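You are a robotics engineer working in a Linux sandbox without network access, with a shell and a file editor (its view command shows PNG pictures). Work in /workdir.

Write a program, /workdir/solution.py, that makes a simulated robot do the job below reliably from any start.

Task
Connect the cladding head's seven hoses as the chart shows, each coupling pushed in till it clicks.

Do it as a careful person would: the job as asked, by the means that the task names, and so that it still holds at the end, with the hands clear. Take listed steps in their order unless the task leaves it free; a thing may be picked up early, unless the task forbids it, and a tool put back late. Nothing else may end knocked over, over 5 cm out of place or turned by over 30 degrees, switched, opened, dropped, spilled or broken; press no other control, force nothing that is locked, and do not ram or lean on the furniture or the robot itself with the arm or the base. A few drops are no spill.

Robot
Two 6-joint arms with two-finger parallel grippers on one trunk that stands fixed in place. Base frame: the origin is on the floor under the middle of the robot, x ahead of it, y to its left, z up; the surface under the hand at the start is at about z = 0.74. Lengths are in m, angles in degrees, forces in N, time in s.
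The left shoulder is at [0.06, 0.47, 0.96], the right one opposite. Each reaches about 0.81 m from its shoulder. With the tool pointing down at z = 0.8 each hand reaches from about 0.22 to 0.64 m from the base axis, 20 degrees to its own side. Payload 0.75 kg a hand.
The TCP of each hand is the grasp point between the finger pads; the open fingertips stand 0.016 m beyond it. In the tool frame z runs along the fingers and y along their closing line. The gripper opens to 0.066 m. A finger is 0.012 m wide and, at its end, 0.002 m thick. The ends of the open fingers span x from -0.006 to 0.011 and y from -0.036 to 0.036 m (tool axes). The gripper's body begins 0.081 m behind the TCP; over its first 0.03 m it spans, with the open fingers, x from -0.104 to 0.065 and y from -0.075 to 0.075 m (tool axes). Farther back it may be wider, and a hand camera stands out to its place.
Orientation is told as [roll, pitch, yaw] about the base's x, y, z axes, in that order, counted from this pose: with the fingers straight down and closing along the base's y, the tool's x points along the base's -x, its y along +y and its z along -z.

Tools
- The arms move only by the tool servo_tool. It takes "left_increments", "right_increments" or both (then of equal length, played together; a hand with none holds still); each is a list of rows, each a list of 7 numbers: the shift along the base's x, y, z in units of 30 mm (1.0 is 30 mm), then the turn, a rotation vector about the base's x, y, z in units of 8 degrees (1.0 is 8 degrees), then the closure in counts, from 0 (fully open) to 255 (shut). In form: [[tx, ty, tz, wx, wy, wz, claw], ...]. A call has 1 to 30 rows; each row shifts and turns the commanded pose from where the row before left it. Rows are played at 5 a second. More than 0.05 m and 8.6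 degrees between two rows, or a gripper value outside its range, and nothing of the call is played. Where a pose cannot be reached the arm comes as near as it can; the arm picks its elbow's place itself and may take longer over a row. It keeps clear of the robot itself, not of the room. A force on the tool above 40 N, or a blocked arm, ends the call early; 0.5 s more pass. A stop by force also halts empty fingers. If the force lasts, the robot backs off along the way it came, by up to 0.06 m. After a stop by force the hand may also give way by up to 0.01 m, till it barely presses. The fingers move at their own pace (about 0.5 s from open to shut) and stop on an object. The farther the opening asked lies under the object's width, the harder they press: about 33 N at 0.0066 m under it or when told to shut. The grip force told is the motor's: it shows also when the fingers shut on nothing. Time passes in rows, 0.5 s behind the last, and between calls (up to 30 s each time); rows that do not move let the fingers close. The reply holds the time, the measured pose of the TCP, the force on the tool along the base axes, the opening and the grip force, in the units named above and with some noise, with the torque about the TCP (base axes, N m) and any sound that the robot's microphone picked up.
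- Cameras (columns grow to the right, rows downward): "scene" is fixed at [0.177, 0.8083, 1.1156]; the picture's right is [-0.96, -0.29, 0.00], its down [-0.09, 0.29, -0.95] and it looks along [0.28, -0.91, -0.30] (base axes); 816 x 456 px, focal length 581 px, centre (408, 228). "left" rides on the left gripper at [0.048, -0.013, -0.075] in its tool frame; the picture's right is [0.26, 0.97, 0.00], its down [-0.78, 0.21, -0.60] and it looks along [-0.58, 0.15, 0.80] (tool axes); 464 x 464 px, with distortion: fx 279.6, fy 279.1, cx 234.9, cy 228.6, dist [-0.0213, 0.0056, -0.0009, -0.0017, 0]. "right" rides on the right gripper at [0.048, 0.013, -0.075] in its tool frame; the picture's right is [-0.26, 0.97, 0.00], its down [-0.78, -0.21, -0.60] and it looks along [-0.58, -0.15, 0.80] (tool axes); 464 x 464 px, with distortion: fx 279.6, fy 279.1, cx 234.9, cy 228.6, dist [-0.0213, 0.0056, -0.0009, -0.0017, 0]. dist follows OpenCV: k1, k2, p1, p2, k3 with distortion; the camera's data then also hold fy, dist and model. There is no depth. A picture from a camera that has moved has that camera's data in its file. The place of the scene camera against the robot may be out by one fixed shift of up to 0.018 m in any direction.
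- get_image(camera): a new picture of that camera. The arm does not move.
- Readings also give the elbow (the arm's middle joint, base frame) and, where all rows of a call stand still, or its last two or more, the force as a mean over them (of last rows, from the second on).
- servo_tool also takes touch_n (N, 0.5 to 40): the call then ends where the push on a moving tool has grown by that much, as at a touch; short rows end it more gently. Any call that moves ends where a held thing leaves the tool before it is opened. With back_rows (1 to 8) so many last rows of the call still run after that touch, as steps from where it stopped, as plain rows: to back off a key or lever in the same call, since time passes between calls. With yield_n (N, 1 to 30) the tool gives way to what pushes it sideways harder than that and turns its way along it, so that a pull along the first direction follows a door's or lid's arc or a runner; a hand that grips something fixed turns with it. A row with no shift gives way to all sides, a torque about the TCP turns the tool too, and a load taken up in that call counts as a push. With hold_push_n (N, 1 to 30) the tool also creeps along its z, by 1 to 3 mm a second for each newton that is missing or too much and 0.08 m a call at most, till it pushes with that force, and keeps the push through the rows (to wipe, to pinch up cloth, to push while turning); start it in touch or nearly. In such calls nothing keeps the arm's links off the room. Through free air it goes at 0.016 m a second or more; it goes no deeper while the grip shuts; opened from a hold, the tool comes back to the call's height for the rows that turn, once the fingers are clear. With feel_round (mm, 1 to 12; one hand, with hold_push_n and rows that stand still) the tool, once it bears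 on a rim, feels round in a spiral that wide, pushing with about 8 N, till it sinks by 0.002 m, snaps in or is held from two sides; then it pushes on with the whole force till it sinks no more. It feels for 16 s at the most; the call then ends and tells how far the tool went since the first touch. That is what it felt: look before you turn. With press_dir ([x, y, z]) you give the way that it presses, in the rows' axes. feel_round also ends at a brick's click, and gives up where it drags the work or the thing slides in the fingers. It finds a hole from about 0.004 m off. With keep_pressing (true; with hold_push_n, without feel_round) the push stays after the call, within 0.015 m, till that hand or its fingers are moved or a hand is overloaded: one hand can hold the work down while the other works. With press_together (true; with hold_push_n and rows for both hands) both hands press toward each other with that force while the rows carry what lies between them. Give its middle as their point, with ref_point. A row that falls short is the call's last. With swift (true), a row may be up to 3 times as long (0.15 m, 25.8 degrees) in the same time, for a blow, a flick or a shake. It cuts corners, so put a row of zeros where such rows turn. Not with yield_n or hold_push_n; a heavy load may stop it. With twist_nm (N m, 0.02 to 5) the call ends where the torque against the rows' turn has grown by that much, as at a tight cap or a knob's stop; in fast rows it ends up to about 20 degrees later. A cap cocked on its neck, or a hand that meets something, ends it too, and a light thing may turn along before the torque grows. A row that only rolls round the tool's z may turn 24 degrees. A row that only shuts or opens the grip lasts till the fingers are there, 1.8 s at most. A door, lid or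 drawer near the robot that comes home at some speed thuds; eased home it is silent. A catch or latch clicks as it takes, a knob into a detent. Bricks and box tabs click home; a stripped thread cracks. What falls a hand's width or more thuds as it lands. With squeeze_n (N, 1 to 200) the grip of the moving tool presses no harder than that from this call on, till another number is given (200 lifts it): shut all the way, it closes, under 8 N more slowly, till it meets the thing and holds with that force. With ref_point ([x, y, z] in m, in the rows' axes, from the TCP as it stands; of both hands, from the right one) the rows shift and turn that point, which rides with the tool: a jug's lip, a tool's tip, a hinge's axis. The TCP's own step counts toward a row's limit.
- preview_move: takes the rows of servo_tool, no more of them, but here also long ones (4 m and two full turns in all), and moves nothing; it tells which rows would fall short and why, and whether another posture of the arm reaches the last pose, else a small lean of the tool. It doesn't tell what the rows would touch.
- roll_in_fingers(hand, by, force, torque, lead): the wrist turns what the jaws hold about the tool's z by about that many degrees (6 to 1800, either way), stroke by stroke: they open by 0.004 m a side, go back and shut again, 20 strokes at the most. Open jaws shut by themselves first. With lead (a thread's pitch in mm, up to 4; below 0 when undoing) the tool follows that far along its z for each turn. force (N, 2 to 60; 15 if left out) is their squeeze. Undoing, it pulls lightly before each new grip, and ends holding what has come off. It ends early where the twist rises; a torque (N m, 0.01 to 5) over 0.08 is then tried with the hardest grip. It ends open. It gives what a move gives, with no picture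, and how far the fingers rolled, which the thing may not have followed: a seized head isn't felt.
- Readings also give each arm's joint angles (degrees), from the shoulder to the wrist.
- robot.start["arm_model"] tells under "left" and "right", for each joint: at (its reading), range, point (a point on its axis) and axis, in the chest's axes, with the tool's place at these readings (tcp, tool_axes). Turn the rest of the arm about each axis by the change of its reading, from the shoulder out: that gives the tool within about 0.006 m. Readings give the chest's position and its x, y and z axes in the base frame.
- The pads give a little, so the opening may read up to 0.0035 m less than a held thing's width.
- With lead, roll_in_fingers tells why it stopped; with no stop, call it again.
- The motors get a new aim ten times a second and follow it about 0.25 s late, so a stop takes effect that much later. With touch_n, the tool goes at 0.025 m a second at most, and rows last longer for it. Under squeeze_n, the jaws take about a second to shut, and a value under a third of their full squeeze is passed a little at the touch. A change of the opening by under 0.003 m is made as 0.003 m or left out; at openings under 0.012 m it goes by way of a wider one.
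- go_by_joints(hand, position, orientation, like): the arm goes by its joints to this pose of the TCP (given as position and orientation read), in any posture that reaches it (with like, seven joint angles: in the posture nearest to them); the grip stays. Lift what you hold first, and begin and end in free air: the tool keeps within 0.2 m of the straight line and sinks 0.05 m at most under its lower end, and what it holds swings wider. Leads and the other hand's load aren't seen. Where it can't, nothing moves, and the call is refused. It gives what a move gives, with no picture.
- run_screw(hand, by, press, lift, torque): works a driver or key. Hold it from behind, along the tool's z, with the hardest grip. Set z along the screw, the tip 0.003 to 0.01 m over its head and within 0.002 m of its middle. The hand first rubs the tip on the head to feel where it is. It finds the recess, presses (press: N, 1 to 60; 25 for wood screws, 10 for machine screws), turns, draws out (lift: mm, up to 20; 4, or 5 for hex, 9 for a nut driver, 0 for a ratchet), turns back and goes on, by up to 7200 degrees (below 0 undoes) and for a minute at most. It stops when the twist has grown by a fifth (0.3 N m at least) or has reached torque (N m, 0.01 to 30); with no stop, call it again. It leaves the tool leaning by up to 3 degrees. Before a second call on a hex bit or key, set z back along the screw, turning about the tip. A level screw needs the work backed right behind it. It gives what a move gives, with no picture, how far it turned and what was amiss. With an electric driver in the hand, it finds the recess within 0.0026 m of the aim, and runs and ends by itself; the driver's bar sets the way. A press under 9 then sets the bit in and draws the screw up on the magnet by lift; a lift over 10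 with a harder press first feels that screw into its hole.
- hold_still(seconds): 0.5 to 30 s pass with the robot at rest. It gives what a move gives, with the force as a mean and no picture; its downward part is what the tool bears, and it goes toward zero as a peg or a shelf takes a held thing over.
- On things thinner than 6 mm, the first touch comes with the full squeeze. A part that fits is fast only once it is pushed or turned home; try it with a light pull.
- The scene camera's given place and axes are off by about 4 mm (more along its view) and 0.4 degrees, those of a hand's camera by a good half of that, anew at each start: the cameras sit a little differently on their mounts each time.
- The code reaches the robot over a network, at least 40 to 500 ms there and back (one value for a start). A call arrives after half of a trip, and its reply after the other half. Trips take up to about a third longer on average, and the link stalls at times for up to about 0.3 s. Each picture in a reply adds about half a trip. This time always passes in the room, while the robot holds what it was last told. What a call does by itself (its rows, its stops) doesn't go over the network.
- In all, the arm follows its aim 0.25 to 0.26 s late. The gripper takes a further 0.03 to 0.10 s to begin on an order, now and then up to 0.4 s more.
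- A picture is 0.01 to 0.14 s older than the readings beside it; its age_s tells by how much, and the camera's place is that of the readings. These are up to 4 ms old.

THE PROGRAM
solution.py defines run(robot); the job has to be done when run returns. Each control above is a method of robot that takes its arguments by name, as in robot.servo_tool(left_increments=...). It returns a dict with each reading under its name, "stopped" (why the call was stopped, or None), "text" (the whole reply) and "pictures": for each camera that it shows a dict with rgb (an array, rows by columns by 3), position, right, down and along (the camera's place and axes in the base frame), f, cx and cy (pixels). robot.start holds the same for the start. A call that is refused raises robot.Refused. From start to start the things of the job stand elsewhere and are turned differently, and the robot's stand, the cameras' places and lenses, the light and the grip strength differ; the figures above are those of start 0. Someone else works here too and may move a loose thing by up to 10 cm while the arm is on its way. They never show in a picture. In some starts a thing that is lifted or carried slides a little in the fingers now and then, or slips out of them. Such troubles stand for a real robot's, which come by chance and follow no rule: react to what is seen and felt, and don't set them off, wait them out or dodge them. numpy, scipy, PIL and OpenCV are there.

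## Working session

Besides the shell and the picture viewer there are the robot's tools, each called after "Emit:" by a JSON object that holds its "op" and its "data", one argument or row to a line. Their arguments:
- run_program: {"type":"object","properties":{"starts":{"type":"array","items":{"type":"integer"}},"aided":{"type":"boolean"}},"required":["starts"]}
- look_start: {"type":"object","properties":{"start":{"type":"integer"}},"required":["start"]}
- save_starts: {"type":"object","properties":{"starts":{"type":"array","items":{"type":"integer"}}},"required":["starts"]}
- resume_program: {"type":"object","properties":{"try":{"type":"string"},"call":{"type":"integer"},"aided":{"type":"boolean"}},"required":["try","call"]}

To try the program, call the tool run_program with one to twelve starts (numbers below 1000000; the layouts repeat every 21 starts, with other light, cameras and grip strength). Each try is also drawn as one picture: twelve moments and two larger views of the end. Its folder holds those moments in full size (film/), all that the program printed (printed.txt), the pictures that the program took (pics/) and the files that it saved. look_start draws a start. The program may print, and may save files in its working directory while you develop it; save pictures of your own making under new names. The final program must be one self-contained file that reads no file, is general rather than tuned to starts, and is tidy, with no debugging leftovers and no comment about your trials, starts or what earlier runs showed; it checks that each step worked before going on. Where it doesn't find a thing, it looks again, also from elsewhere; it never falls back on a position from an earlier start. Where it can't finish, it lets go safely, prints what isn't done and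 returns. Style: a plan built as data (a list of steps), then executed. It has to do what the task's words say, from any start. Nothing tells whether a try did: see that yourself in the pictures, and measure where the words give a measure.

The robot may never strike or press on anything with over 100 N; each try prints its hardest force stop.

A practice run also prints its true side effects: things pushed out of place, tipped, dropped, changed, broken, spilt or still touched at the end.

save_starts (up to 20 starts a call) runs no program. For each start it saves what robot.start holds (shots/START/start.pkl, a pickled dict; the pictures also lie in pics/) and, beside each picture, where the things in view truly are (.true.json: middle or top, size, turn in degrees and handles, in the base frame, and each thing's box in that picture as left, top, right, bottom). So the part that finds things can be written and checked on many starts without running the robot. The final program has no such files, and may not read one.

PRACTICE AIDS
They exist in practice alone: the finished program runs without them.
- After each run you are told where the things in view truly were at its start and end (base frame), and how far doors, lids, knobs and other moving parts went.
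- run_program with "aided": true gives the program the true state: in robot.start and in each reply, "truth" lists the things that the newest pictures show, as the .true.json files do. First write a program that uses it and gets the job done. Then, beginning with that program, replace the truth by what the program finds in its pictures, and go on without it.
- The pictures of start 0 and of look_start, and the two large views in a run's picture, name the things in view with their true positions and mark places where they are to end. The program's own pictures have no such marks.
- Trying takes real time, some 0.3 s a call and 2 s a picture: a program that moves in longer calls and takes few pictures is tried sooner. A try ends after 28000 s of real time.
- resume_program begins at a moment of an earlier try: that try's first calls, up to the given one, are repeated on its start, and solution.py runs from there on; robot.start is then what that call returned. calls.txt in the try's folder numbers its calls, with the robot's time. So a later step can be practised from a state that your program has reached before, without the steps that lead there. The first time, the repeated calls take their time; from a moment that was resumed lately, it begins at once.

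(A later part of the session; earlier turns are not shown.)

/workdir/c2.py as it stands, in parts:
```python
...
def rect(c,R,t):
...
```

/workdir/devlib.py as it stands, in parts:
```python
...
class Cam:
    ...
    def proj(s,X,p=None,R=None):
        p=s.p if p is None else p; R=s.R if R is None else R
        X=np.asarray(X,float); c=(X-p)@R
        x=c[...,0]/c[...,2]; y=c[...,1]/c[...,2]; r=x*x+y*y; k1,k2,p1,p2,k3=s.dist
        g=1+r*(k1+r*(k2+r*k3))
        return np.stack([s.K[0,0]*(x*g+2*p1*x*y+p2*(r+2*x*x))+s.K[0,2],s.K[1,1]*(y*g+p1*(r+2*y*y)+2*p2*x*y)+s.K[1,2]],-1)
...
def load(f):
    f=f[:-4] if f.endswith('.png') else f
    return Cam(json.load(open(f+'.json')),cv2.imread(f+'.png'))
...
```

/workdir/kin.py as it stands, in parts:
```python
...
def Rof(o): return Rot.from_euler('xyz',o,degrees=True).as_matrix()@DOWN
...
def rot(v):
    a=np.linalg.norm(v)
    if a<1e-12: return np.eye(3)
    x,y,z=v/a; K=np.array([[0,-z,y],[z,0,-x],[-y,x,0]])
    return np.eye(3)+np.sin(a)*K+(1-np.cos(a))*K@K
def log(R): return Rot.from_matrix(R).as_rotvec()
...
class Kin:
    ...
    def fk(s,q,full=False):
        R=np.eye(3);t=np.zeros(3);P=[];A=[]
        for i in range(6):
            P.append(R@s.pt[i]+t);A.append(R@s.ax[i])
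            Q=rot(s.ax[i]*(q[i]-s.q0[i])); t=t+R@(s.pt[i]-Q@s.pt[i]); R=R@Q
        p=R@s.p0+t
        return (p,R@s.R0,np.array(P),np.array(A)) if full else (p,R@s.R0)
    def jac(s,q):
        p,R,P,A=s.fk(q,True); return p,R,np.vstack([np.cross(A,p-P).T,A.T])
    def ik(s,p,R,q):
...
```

View /workdir/tmp/tex1.png

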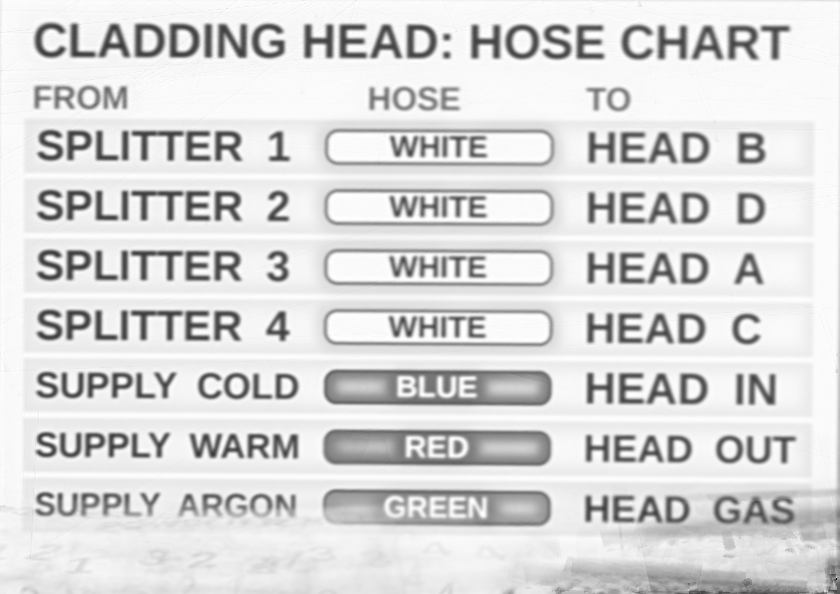

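```bash
cd /workdir; cat > c3.py <<'E'
from c2 import *
poses=pickle.load(open('tmp/poses.pkl','rb')); tex=np.load('tmp/tex1.npy')
cand=cv2.goodFeaturesToTrack(cv2.GaussianBlur(tex,(0,0),2)[:480],120,0.1,34,blockSize=21).reshape(-1,2).astype(int)
cand=cand[(cand[:,0]>30)&(cand[:,0]<810)&(cand[:,1]>30)]
print(len(cand)); obs={}
for k,(c,e,R,t,cc,n) in poses.items():
    a,w=rect(c,R,t); O=[]
    for j,(x,y) in enumerate(cand):
        if w[y-28:y+29,x-28:x+29].min()<=0: continue
        m=cv2.matchTemplate(a[y-28:y+29,x-28:x+29],tex[y-22:y+23,x-22:x+23],cv2.TM_CCOEFF_NORMED)
        _,v,_,(i1,i2)=cv2.minMaxLoc(m)
        if v<0.8 or not(0<i1<12 and 0<i2<12): continue
        dx=0.5*(m[i2,i1-1]-m[i2,i1+1])/(m[i2,i1-1]-2*v+m[i2,i1+1]); dy=0.5*(m[i2-1,i1]-m[i2+1,i1])/(m[i2-1,i1]-2*v+m[i2+1,i1])
        O.append([j,*c.proj(np.array([(x+i1-6+dx+.5)/S,(y+i2-6+dy+.5)/S,0]),-R.T@t,R.T)])
    if len(O)>=10: obs[k]=np.array(O)
X0=(cand+.5)/S
def pts(h):
    q=X0-[W/2,H/2]; q=q@np.array([[1+h[0],h[1]],[h[1],1-h[0]]])/(1+q@h[2:4])[:,None]; return np.c_[q+[W/2,H/2],np.zeros(len(q))]
def fit(h,keep=None):
    X=pts(h); out=[]
    for k,O in obs.items():
        c,e,R,t,*_=poses[k]
        rv,tv=cv2.solvePnPRefineLM(X[O[:,0].astype(int)],O[:,1:].copy(),c.K,c.dist,cv2.Rodrigues(R)[0],t.reshape(3,1).copy())
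        out.append((cv2.projectPoints(X[O[:,0].astype(int)],rv,tv,c.K,c.dist)[0].reshape(-1,2)-O[:,1:]).ravel())
        if keep is not None: keep[k]=(c,e,cv2.Rodrigues(rv)[0],tv.ravel(),X[O[:,0].astype(int)],O[:,1:])
    return np.concatenate(out)
print(len(obs),fit(np.zeros(4)).std())
s=least_squares(lambda h:fit(h-1),np.ones(4),diff_step=1e-4); keep={}; print(s.x-1,fit(s.x-1,keep).std())
pickle.dump(keep,open('tmp/poses2.pkl','wb'))
Hm=cv2.findHomography(cand.astype(float),pts(s.x-1)[:,:2]*S-.5)[0]; np.save('tmp/Hfix.npy',Hm)
t2=cv2.warpPerspective(tex,Hm,(840,594)); np.save('tmp/tex2.npy',t2)
E
time python3 c3.py
cat > c4.py <<'E'
from devlib import *
from kin import *
keep=pickle.load(open('tmp/poses2.pkl','rb'))
def chartT(x):
    yaw,tilt,skew=x[3:6]; u=np.array([np.sin(yaw),-np.cos(yaw),0]); n=np.array([np.cos(yaw),np.sin(yaw),0]); v=-(n*np.sin(tilt)+np.array([0,0,np.cos(tilt)]))
    return x[:3],np.c_[u,v,np.cross(u,v)]@rot(np.array([0,0,skew]))
for run in ['005_start0','005_start21','005_start5','005_start2']:
    E=[v for k,v in keep.items() if k[0]==run]
    def f(x):
        o,Q=chartT(x); return np.concatenate([o+Q@(-R.T@t)*x[6]-c.p for c,e,R,t,*_ in E])
    s=least_squares(f,[0.8,0.3,1.0,0,0.5,0,1]); print(run,s.x[:3],np.degrees(s.x[3:6]),s.x[6],s.fun.std())
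    if run!='005_start0': continue
    o,Q=chartT(s.x)
    for c,e,R,t,X,u in E:
        h=e['cam']; dw=log(Q@R.T@c.R.T); Rt=Rof(e['read'][h+'_orientation'])
        print(h[0],len(X),((o+Q@(-R.T@t)*s.x[6]-c.p)*1000).round(0),np.degrees(dw).round(1),np.degrees(dw@Rt).round(1),np.array(e['read'][h+'_joint angles'])[J].round())
E
python3 c4.py
```

```text
111
125 0.06500446007066031
[ 0.0005  0.0005  0.0184 -0.0049] 0.047396975357740886
005_start0 [0.8234 0.3208 1.0089] [-8.5149 29.8148  0.3179] 1.0010000717568315 0.002139923820530965
l 95 [4. 4. 0.] [ 2.9 -2.5 -2.9] [-2.2  0.3  4.3] [  4.   8. 136.  50.  27. -77.]
l 27 [-1.  0.  0.] [-0.3 -2.2 -4.1] [ 1.4 -1.2  4.3] [ 41.  17. 119.   0.  29.  49.]
l 50 [-7. -3.  1.] [-0.1 -1.7 -4.5] [2.3 0.6 4.2] [ 51.  29. 101. -31.  21. 100.]
l 89 [-4. -2.  0.] [-0.4 -0.8 -4.3] [ 1.8 -1.2  3.9] [ 57.  32.  77. -20.  68.  68.]
l 32 [ 3. -0. -2.] [ 0.7 -3.  -3.4] [-1.2 -1.4  4.2] [ 27.  23. 108.  22.  38. -21.]
l 106 [ 1. -0. -2.] [ 0.4 -3.4 -2.9] [-0.3 -1.7  4.1] [ 32. -14. 125.  24.  49.   6.]
l 53 [0. 0. 1.] [ 0.9 -2.8 -3.6] [ 1.1 -1.7  4.3] [ 29. -12. 124.   1.  40.  38.]
l 62 [-6. -2.  1.] [-0.3 -1.1 -4.7] [2.4 0.4 4.2] [ 56.  28. 106. -37.  23.  96.]
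l 66 [-5. -2.  0.] [-0.9 -0.7 -4.2] [ 2.1 -0.6  3.7] [ 62.  35.  70. -16.  77.  84.]
l 60 [ 0. -2.  0.] [ 0.6 -3.1 -3.3] [ 0.4 -1.7  4.2] [ 38.  20. 103.  12.  28.  14.]
l 33 [ 0. -2.  3.] [ 0.4 -1.2 -4.5] [ 1.5 -1.3  4.2] [ 23.  14. 127. -32.  19.  50.]
l 76 [1. 0. 1.] [ 0.3 -2.  -4.2] [ 1.  -1.7  4.2] [ 35. -15. 140. -12.  35.  36.]
l 93 [-3. -1.  0.] [-0.5 -0.7 -4.5] [ 1.9 -1.1  4. ] [ 60.  16. 102. -22.  57.  67.]
l 64 [ 2.  4. -2.] [ 2.4 -2.9 -2.8] [-1.8 -0.7  4.3] [ 20.  10. 135.  62.  25. -49.]
l 66 [-4. -2. -0.] [-0.6 -1.6 -3.8] [ 1.5 -1.4  3.7] [47. 32. 59. -7. 85. 61.]
l 60 [-5. -1. -0.] [-1.  -0.7 -4.2] [ 1.9 -0.9  3.8] [ 64.  29.  81. -13.  72.  76.]
l 59 [ 1.  1. -1.] [ 0.5 -3.1 -3.4] [ 0.1 -1.8  4.2] [ 30.   2. 123.  18.  38.  16.]
l 25 [-2. -1. -1.] [-0.7 -1.6 -4.2] [ 1.2 -1.6  4.1] [50. 26. 95. -6. 51. 45.]
l 69 [ 2. -2. -2.] [ 0.2 -2.7 -3.4] [-1.1 -1.7  3.9] [23. 16. 87. 11. 73. -6.]
l 26 [-2.  0. -1.] [-0.7 -2.3 -4. ] [ 1.3 -1.4  4.3] [ 46.  12. 117.   6.  39.  48.]
l 66 [-3. -3.  0.] [ 0.1 -1.2 -4.2] [ 1.6 -1.5  3.7] [ 48.  28.  68. -21.  76.  59.]
l 96 [-2. -1. -1.] [-0.1 -3.2 -3.2] [ 1.1 -1.3  4.2] [ 48.  -0. 114.  12.  35.  39.]
l 15 [ 1.  2. -4.] [ 0.9 -3.5 -3. ] [-0.9 -1.5  4.4] [ 29.  25. 110.  42.  36.  -9.]
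r 14 [ 0. -0. -2.] [ 1.3 -0.   0.7] [-1.3 -0.5 -0.5] [ 20.   8.  96.   9.  62. -10.]
r 56 [ 3.  2. -0.] [ 1.2 -0.1  0.3] [-1.1 -0.4 -0.2] [ 44.   8. 127.  30.  27.   0.]
r 15 [ 2. -1.  2.] [1.2 0.5 0.7] [-1.3  0.7 -0.3] [49. 12. 92. -2. 59. 56.]
r 75 [3. 0. 1.] [ 1.3 -0.1  0.6] [-1.3 -0.5 -0.4] [42. 29. 84. 22. 48.  6.]
r 59 [3. 1. 1.] [0.5 0.6 0.5] [-0.7  0.6 -0.1] [ 70.  24.  95. -32.  46.  86.]
r 31 [4. 1. 2.] [1.2 0.8 0.8] [-1.3  0.8 -0.6] [61. 42. 57. -8. 76. 61.]
r 33 [ 1.  1. -1.] [1.2 0.8 0.7] [-1.5 -0.2 -0.6] [42. 32. 75. -5. 71.  6.]
r 46 [4. 2. 1.] [0.6 1.  0.5] [-1.   0.7 -0.3] [ 64.  47.  67. -27.  60.  62.]
r 39 [3. 2. 1.] [0.9 0.5 0.4] [-1.1  0.4 -0.1] [ 59.  22. 104. -12.  38.  57.]
r 27 [1. 0. 0.] [1.1 0.3 0.5] [-1.2 -0.1 -0.2] [37. 23. 91.  1. 48. 18.]
r 36 [2. 1. 1.] [1.6 0.4 0.7] [-1.6 -0.2 -0.7] [45. 34. 72. 13. 69. 14.]
r 37 [2. 3. 0.] [0.9 1.1 0.5] [-1.3  0.7 -0.3] [ 66.  33.  82. -16.  64.  54.]
005_start21 [0.8193 0.3223 1.0104] [-7.9153 29.8256  0.6097] 0.9941666959478641 0.0017480342693475298
005_start5 [0.7753 0.27   1.0002] [ 5.9423 30.3145 -0.5728] 1.0024158968425547 0.0013511869482872166
005_start2 [0.8455 0.5096 1.0121] [-1.1924 29.5915  0.2548] 1.0045593600955076 0.001834566348770777
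real	0m8.224s
user	0m8.355s
sys	0m0.894s
```

```bash
cd /workdir; cat > c5.py <<'E'
from devlib import *
from kin import *
import sys
keep=pickle.load(open('tmp/poses2.pkl','rb'))
def chartT(x):
    yaw=x[2];tilt=np.radians(30); u=np.array([np.sin(yaw),-np.cos(yaw),0]); n=np.array([np.cos(yaw),np.sin(yaw),0]); v=-(n*np.sin(tilt)+np.array([0,0,np.cos(tilt)]))
    return np.array([x[0],x[1],x[3]]),np.c_[u,v,np.cross(u,v)]
def gravity(K,q):
    p,R,P,A=K.fk(q,True)
    com=[(P[1]+P[2])/2,(P[2]+P[4])/2,P[4]+0.09*R[:,2]-0.015*R[:,0]]; m=[0.8,0.8,1.0]
    first=[1,2,5]
    return np.array([sum(A[i]@np.cross(com[k]-P[i],[0,0,-9.8*m[k]]) for k in range(3) if i<=first[k]) for i in range(6)])
def prep(run,h,c,e):
    K=Kin(pickle.load(open(f"shots/{run.split('start')[1]}/start.pkl",'rb'))['arm_model'][h]); q=np.radians(e['read'][h+'_joint angles'])[J]
    p,R,Jm=K.jac(q); Jc=Jm.copy(); Jc[:3]+=np.cross(Jm[3:].T,c.p-p).T
    qc,_=K.ik(*e['cmd'][h],q)
    return Jc,R,gravity(K,q),qc-q
for mode in ['off','off+g','off+g+b']:
  print(mode)
  for run in ['005_start0','005_start21','005_start5','005_start2']:
    E=[v+prep(run,v[1]['cam'],v[0],v[1]) for k,v in keep.items() if k[0]==run]
    def res(x):
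        o,Q=chartT(x); out=[]
        for c,e,R,t,X,u,Jc,Rt,g,lag in E:
            a=x[4:28] if e['cam']=='left' else x[28:52]
            dq=a[:6].copy()
            if 'g' in mode: dq+=a[12:18]*g*[0.1,0.1,0.1,0.3,0.3,0]
            if 'b' in mode: dq+=a[18:24]*np.tanh(lag/0.003)*0.3
            d=Jc@dq; p=c.p+d[:3]+Rt@a[6:9]; Rc=rot(d[3:])@rot(Rt@a[9:12])@c.R
            out.append(np.r_[(o+Q@(-R.T@t)-p)*1000,np.degrees(log(Q@R.T@Rc.T))*5])
        return np.array(out)
    sg=np.r_[[0.05]*6,[0.002]*3,[0.004]*3,[0.03]*12]
    f=lambda x: np.r_[res(x).ravel(),x[4:]/np.r_[sg,sg]*0.5,(x[3]-0.998)/0.003]
    s=least_squares(f,np.r_[0.8,0.3,0,1.0,np.zeros(48)]); r=res(s.x)
    print(run,s.x[:4],'res mm',r[:,:3].std(0).round(2),'deg',(r[:,3:].std(0)/5).round(2))
    for a in (s.x[4:28],s.x[28:]): print('    off',np.degrees(a[:6]).round(1),'cam',(a[6:9]*1000).round(1),np.degrees(a[9:12]).round(2),*( ['g',np.degrees(a[12:17]*[0.1,0.1,0.1,0.3,0.3]).round(2)] if 'g' in mode else []),*(['b',np.degrees(a[18:]*0.3).round(2)] if 'b' in mode else []))
E
python3 c5.py
```

```text
off
005_start0 [ 0.8259  0.3198 -0.151   1.0059] res mm [0.22 0.44 0.5 ] deg [0.04 0.06 0.06]
    off [ 0.7 -0.1  0.  -0.6 -2.2 -2.9] cam [-1.8  1.   0.5] [-0.    0.43 -0.  ]
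    off [-0.7 -0.1 -0.1  1.  -0.1 -1.6] cam [-2.7  1.8  0.8] [-0.47  0.33 -0.03]
005_start21 [ 0.8274  0.3176 -0.1518  1.0053] res mm [0.21 0.4  0.48] deg [0.06 0.06 0.07]
    off [ 0.7 -0.  -0.  -0.6 -2.2 -3.2] cam [-2.8  1.7  2.6] [-0.06  0.26  0.  ]
    off [-0.9 -0.  -0.2  1.  -0.2 -1.7] cam [ 1.6 -0.2 -1. ] [-0.2  -0.05  0.  ]
005_start5 [0.7765 0.265  0.1041 1.0051] res mm [0.33 0.63 1.05] deg [0.06 0.15 0.1 ]
    off [-0.5  0.1 -0.4  2.5  0.8  0.2] cam [-1.7 -0.3  0.8] [0.03 0.06 0.01]
    off [-0.  -0.3  0.3 -1.2  1.2  2.7] cam [-1.2 -0.5  2.5] [-0.18  0.02  0.02]
005_start2 [ 0.8481  0.5006 -0.0338  1.0057] res mm [0.35 0.53 0.56] deg [0.05 0.06 0.08]
    off [ 0.6  0.5 -0.5 -1.6 -0.7  1.1] cam [ 0.4  0.8 -0.1] [-0.43 -0.21 -0.02]
    off [ 0.3  0.4 -0.4 -1.5 -0.7  0. ] cam [ 1.3  1.1 -4.9] [-0.17  0.14 -0.01]
off+g
005_start0 [ 0.8256  0.321  -0.15    1.0053] res mm [0.22 0.39 0.44] deg [0.05 0.05 0.05]
    off [ 0.7 -0.2  0.1 -0.6 -2.2 -2.9] cam [-1.7  1.2  0.8] [ 0.03  0.38 -0.01] g [-0.    0.01  0.01  0.26 -0.04]
    off [-0.7  0.4 -0.5  1.1 -0.2 -1.6] cam [-3.   2.1  0.7] [-0.48  0.24 -0.03] g [ 0.   -0.04  0.1   0.2   0.23]
005_start21 [ 0.8271  0.3184 -0.1511  1.0046] res mm [0.2  0.37 0.44] deg [0.06 0.05 0.06]
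    off [ 0.7 -0.1  0.  -0.7 -2.2 -3.2] cam [-2.7  1.8  2.9] [-0.02  0.2   0.  ] g [-0.    0.01  0.02  0.35 -0.02]
    off [-0.8  0.4 -0.5  1.  -0.2 -1.8] cam [ 1.4  0.1 -0.9] [-0.25 -0.16  0.  ] g [ 0.   -0.04  0.09  0.35  0.21]
005_start5 [0.7762 0.2661 0.105  1.0043] res mm [0.31 0.58 0.99] deg [0.06 0.16 0.09]
    off [-0.5 -0.1 -0.3  2.4  0.8  0.2] cam [-1.6 -0.   1.3] [0.07 0.01 0.  ] g [-0.    0.02 -0.01  0.22  0.15]
    off [ 0.   0.2 -0.3 -1.2  1.2  2.7] cam [-1.7 -0.   2.4] [-0.25 -0.15  0.01] g [ 0.   -0.05  0.15  0.4   0.04]
005_start2 [ 0.8474  0.5018 -0.0328  1.005 ] res mm [0.33 0.48 0.52] deg [0.06 0.06 0.07]
    off [ 0.6  0.3 -0.5 -1.6 -0.8  1.2] cam [0.5 1.  0.3] [-0.37 -0.27 -0.02] g [-0.    0.02  0.03  0.35  0.18]
    off [ 0.4  0.7 -0.4 -1.5 -0.7  0. ] cam [ 0.9  1.3 -4.7] [-0.2   0.06 -0.01] g [-0.   -0.02 -0.02  0.2   0.29]
off+g+b
005_start0 [ 0.8256  0.3209 -0.1501  1.0053] res mm [0.21 0.39 0.42] deg [0.05 0.05 0.05]
    off [ 0.7 -0.2  0.1 -0.6 -2.2 -2.9] cam [-1.7  1.2  0.8] [ 0.04  0.37 -0.01] g [-0.    0.01  0.02  0.24 -0.01] b [ 0.01  0.01 -0.    0.03  0.01 -0.  ]
    off [-0.7  0.5 -0.5  1.1 -0.2 -1.7] cam [-2.6  2.   0.4] [-0.47  0.24 -0.03] g [-0.   -0.05  0.11  0.14  0.21] b [ 0.03  0.03  0.07  0.02  0.01 -0.01]
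005_start21 [ 0.8269  0.3183 -0.1513  1.0047] res mm [0.19 0.37 0.42] deg [0.06 0.05 0.05]
    off [ 0.7 -0.1 -0.  -0.7 -2.2 -3.1] cam [-2.7  1.8  2.9] [-0.02  0.2   0.  ] g [ 0.    0.01  0.03  0.36 -0.02] b [-0.01  0.01 -0.02 -0.01 -0.01 -0.01]
    off [-0.8  0.4 -0.5  1.  -0.2 -1.8] cam [ 1.7  0.1 -1. ] [-0.2  -0.15  0.  ] g [-0.   -0.04  0.12  0.27  0.19] b [ 0.01  0.03  0.22 -0.05 -0.03 -0.05]
005_start5 [0.7761 0.2659 0.1044 1.0044] res mm [0.35 0.58 0.96] deg [0.06 0.15 0.09]
    off [-0.5 -0.1 -0.3  2.4  0.8  0.2] cam [-1.6  0.4  1.3] [ 0.02  0.02 -0.  ] g [ 0.    0.02 -0.    0.17  0.03] b [ 0.01  0.03  0.01 -0.01 -0.07 -0.04]
    off [-0.   0.3 -0.3 -1.1  1.2  2.7] cam [-1.2  0.2  2.2] [-0.21 -0.16  0.01] g [-0.   -0.06  0.15  0.43  0.05] b [ 0.01  0.07  0.01 -0.04  0.   -0.  ]
005_start2 [ 0.8475  0.5011 -0.0337  1.0049] res mm [0.3  0.47 0.47] deg [0.06 0.06 0.05]
    off [ 0.6  0.3 -0.5 -1.6 -0.8  1.2] cam [0.5 1.1 0.4] [-0.38 -0.25 -0.02] g [0.   0.03 0.04 0.37 0.14] b [-0.01  0.02 -0.01 -0.07 -0.04  0.04]
    off [ 0.4  0.9 -0.5 -1.5 -0.7 -0. ] cam [ 1.3  1.5 -4.9] [-0.2  -0.01 -0.02] g [-0.   -0.05  0.04  0.2   0.2 ] b [ 0.01  0.06  0.02  0.04 -0.02  0.04]
```

```bash
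cd /workdir; mkdir -p parts; python3 - <<'E'
import numpy as np,cv2,base64
t=np.load('tmp/tex2.npy')
t=cv2.resize(t,(420,297),interpolation=cv2.INTER_AREA)[:244]
print(t.min(),t.max())
for q in (20,30,45):
    ok,b=cv2.imencode('.webp',np.clip((t-0.25)/0.7*255,0,255).astype(np.uint8),[cv2.IMWRITE_WEBP_QUALITY,q]); print(q,len(b))
t=np.load('tmp/tex2.npy'); t2=cv2.resize(t,(420,297),interpolation=cv2.INTER_AREA)[:266]
for lv in (2,3,4):
    g=np.round(np.clip((t2-0.40)/0.42,0,1)*(lv-1)).astype(np.uint8); g[:,:8]=lv-1; g[:,-8:]=lv-1; g[:6]=lv-1
    import lzma,zlib,bz2
    print(lv,len(lzma.compress(g.tobytes())),len(bz2.compress(g.tobytes())),len(cv2.imencode('.webp',g,[cv2.IMWRITE_WEBP_QUALITY,101])[1]))
    if lv==3: cv2.imwrite('tmp/a.png',np.vstack([cv2.resize(g*127,None,fx=2,fy=2,interpolation=cv2.INTER_NEAREST),np.clip(t[:540]*255,0,255).astype(np.uint8)]))
E
```

```text
0.009765834 1.0099419
20 7044
30 8266
45 9624
2 3152 3527 2668
3 4696 5343 4772
4 5728 6338 6008
```

View /workdir/tmp/a.png

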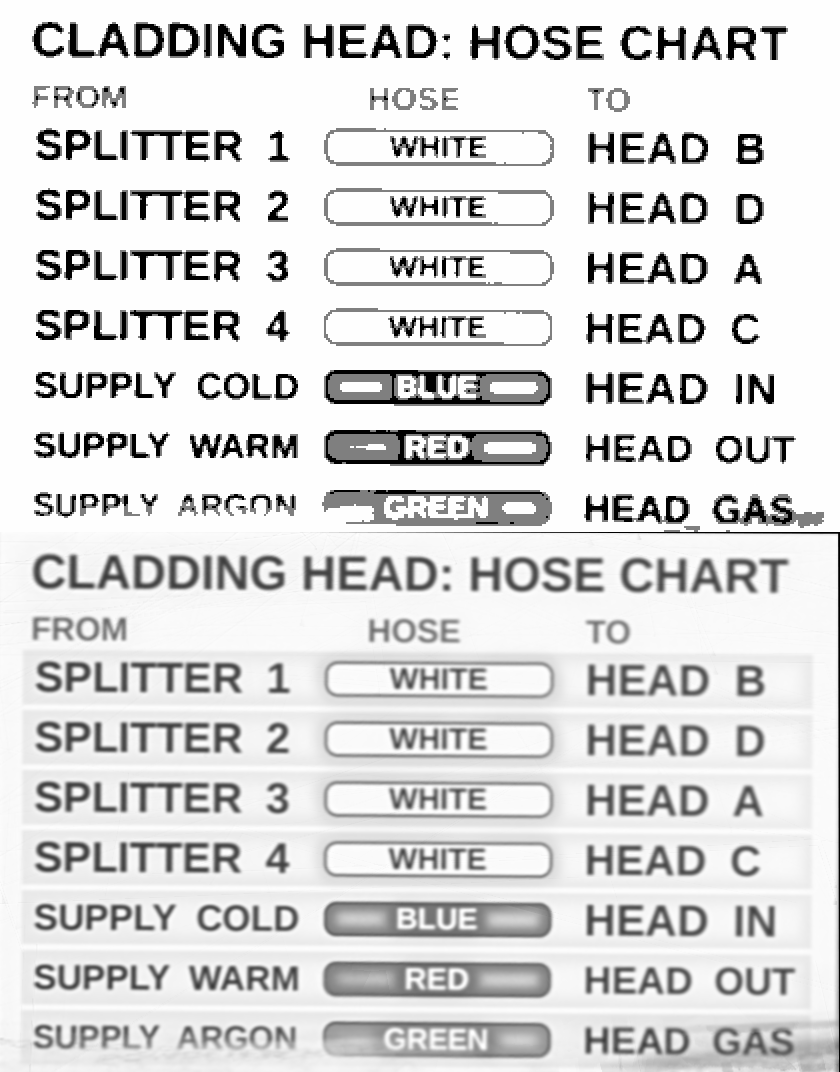

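```bash
cd /workdir; python3 - <<'E'
import numpy as np,cv2,base64,zlib,lzma
t=np.load('tmp/tex2.npy')
def score(a,sh):
    M=cv2.getRotationMatrix2D((420,297),a,1); r=cv2.warpAffine(t,M,(840,594),flags=cv2.INTER_CUBIC,borderValue=1)
    return r,np.square(np.diff(r[100:430,60:800].mean(1))).sum()
A=np.arange(0,1,0.02); s=[score(a,0)[1] for a in A]; a=A[np.argmax(s)]; print(a)
r=score(a,0)[0]; np.save('tmp/tex3.npy',r)
p=r[100:500,565:580].mean(1); print([i+100 for i in range(3,397) if p[i]==p[i-3:i+4].max() and p[i]>np.median(p)+0.02])
p=r[100:500,308:318].mean(1); print([i+100 for i in range(3,397) if p[i]==p[i-3:i+4].max() and p[i]>np.median(p)+0.02])
s=cv2.resize(r,(420,297),interpolation=cv2.INTER_AREA)[:240]
ink=s<0.60; ink[40:58]=s[40:58]<0.72; ink[:6]=0; ink[:,:8]=0; ink[:,-8:]=0
ink[60:180,160:280]=0; ink[60:180,192:247]=s[60:180,192:247]<0.62
for k in range(4): ink[60+30*k:68+30*k,160:280]=0; ink[81+30*k:90+30*k,160:280]=0
pill=np.zeros((240,420),np.uint8)
for y in (193,223):
    pill[y-8:y+9,170:268]=1; cv2.circle(pill,(170,y),8,1,-1); cv2.circle(pill,(267,y),8,1,-1)
ink[180:,158:280]=pill[180:,158:280]>0
for y,a,b in ((193,198,240),(223,202,236)): ink[y-6:y+7,a:b]=s[y-6:y+7,a:b]<0.72
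b=cv2.imencode('.webp',(255*~ink).astype(np.uint8),[cv2.IMWRITE_WEBP_QUALITY,101])[1].tobytes(); print(len(b),len(zlib.compress(np.packbits(ink).tobytes(),9)),len(lzma.compress(ink.tobytes(),preset=9|lzma.PRESET_EXTREME)))
open('parts/ink.b64','w').write(base64.b64encode(zlib.compress(np.packbits(ink).tobytes(),9)).decode())
cv2.imwrite('tmp/a.png',cv2.resize((255*~ink).astype(np.uint8),None,fx=2,fy=2,interpolation=cv2.INTER_NEAREST))
E
```

```text
0.98
[104, 114, 175, 235, 295, 355, 415, 475]
[103, 107, 118, 178, 238, 298, 358, 390, 418, 445, 452, 478]
2526 2950 2768
```

View /workdir/tmp/a.png

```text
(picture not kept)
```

```bash
cd /workdir; cat > c6.py <<'E'
import numpy as np,cv2,base64,zlib
t=np.load('tmp/tex2.npy')
def lines(r):
    out=[]
    for y in (177,237,297,357,417):
        P=[]
        for x in range(50,790,30):
            p=r[y-7:y+8,x:x+30].mean(1); p=cv2.GaussianBlur(p[:,None],(1,5),1)[:,0]; i=np.argmax(p)
            if 1<i<13 and not 300<x<560: P.append((x+15,y-7+i+0.5*(p[i-1]-p[i+1])/(p[i-1]-2*p[i]+p[i+1])))
        P=np.array(P); k=np.polyfit(P[:,0]-420,P[:,1],1); out.append((np.degrees(k[0]),k[1]))
    return np.array(out)
L=lines(t); print(L.round(2)); a=L[:,0].mean()
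r=cv2.warpAffine(t,cv2.getRotationMatrix2D((420,297),a,1),(840,594),flags=cv2.INTER_CUBIC,borderValue=1); print(lines(r).round(2)); np.save('tmp/tex3.npy',r)
s=cv2.resize(r,(420,297),interpolation=cv2.INTER_AREA)[:240]
ink=s<0.60; ink[40:58]=s[40:58]<0.72; ink[:6]=0; ink[:,:8]=0; ink[:,-8:]=0
ink[60:180,160:280]=0; ink[60:180,192:247]=s[60:180,192:247]<0.62
for k in range(4): ink[60+30*k:68+30*k,160:280]=0; ink[81+30*k:90+30*k,160:280]=0
pill=np.zeros((240,420),np.uint8)
for y in (193,223):
    pill[y-8:y+9,170:268]=1; cv2.circle(pill,(170,y),8,1,-1); cv2.circle(pill,(267,y),8,1,-1)
ink[180:,158:280]=pill[180:,158:280]>0
for y,a,b in ((193,198,240),(223,202,236)): ink[y-6:y+7,a:b]=s[y-6:y+7,a:b]<0.72
open('parts/ink.b64','w').write(base64.b64encode(zlib.compress(np.packbits(ink).tobytes(),9)).decode())
cv2.imwrite('tmp/a.png',cv2.resize((255*~ink).astype(np.uint8),None,fx=1.5,fy=1.5,interpolation=cv2.INTER_NEAREST))
E
python3 c6.py; wc -c parts/ink.b64
```

```text
[[3.4000e-01 1.7694e+02]
 [3.4000e-01 2.3699e+02]
 [3.4000e-01 2.9705e+02]
 [3.5000e-01 3.5706e+02]
 [3.6000e-01 4.1681e+02]]
[[-1.0000e-02  1.7695e+02]
 [-0.0000e+00  2.3699e+02]
 [-1.0000e-02  2.9704e+02]
 [ 0.0000e+00  3.5706e+02]
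 [ 1.0000e-02  4.1681e+02]]
3232 parts/ink.b64
```

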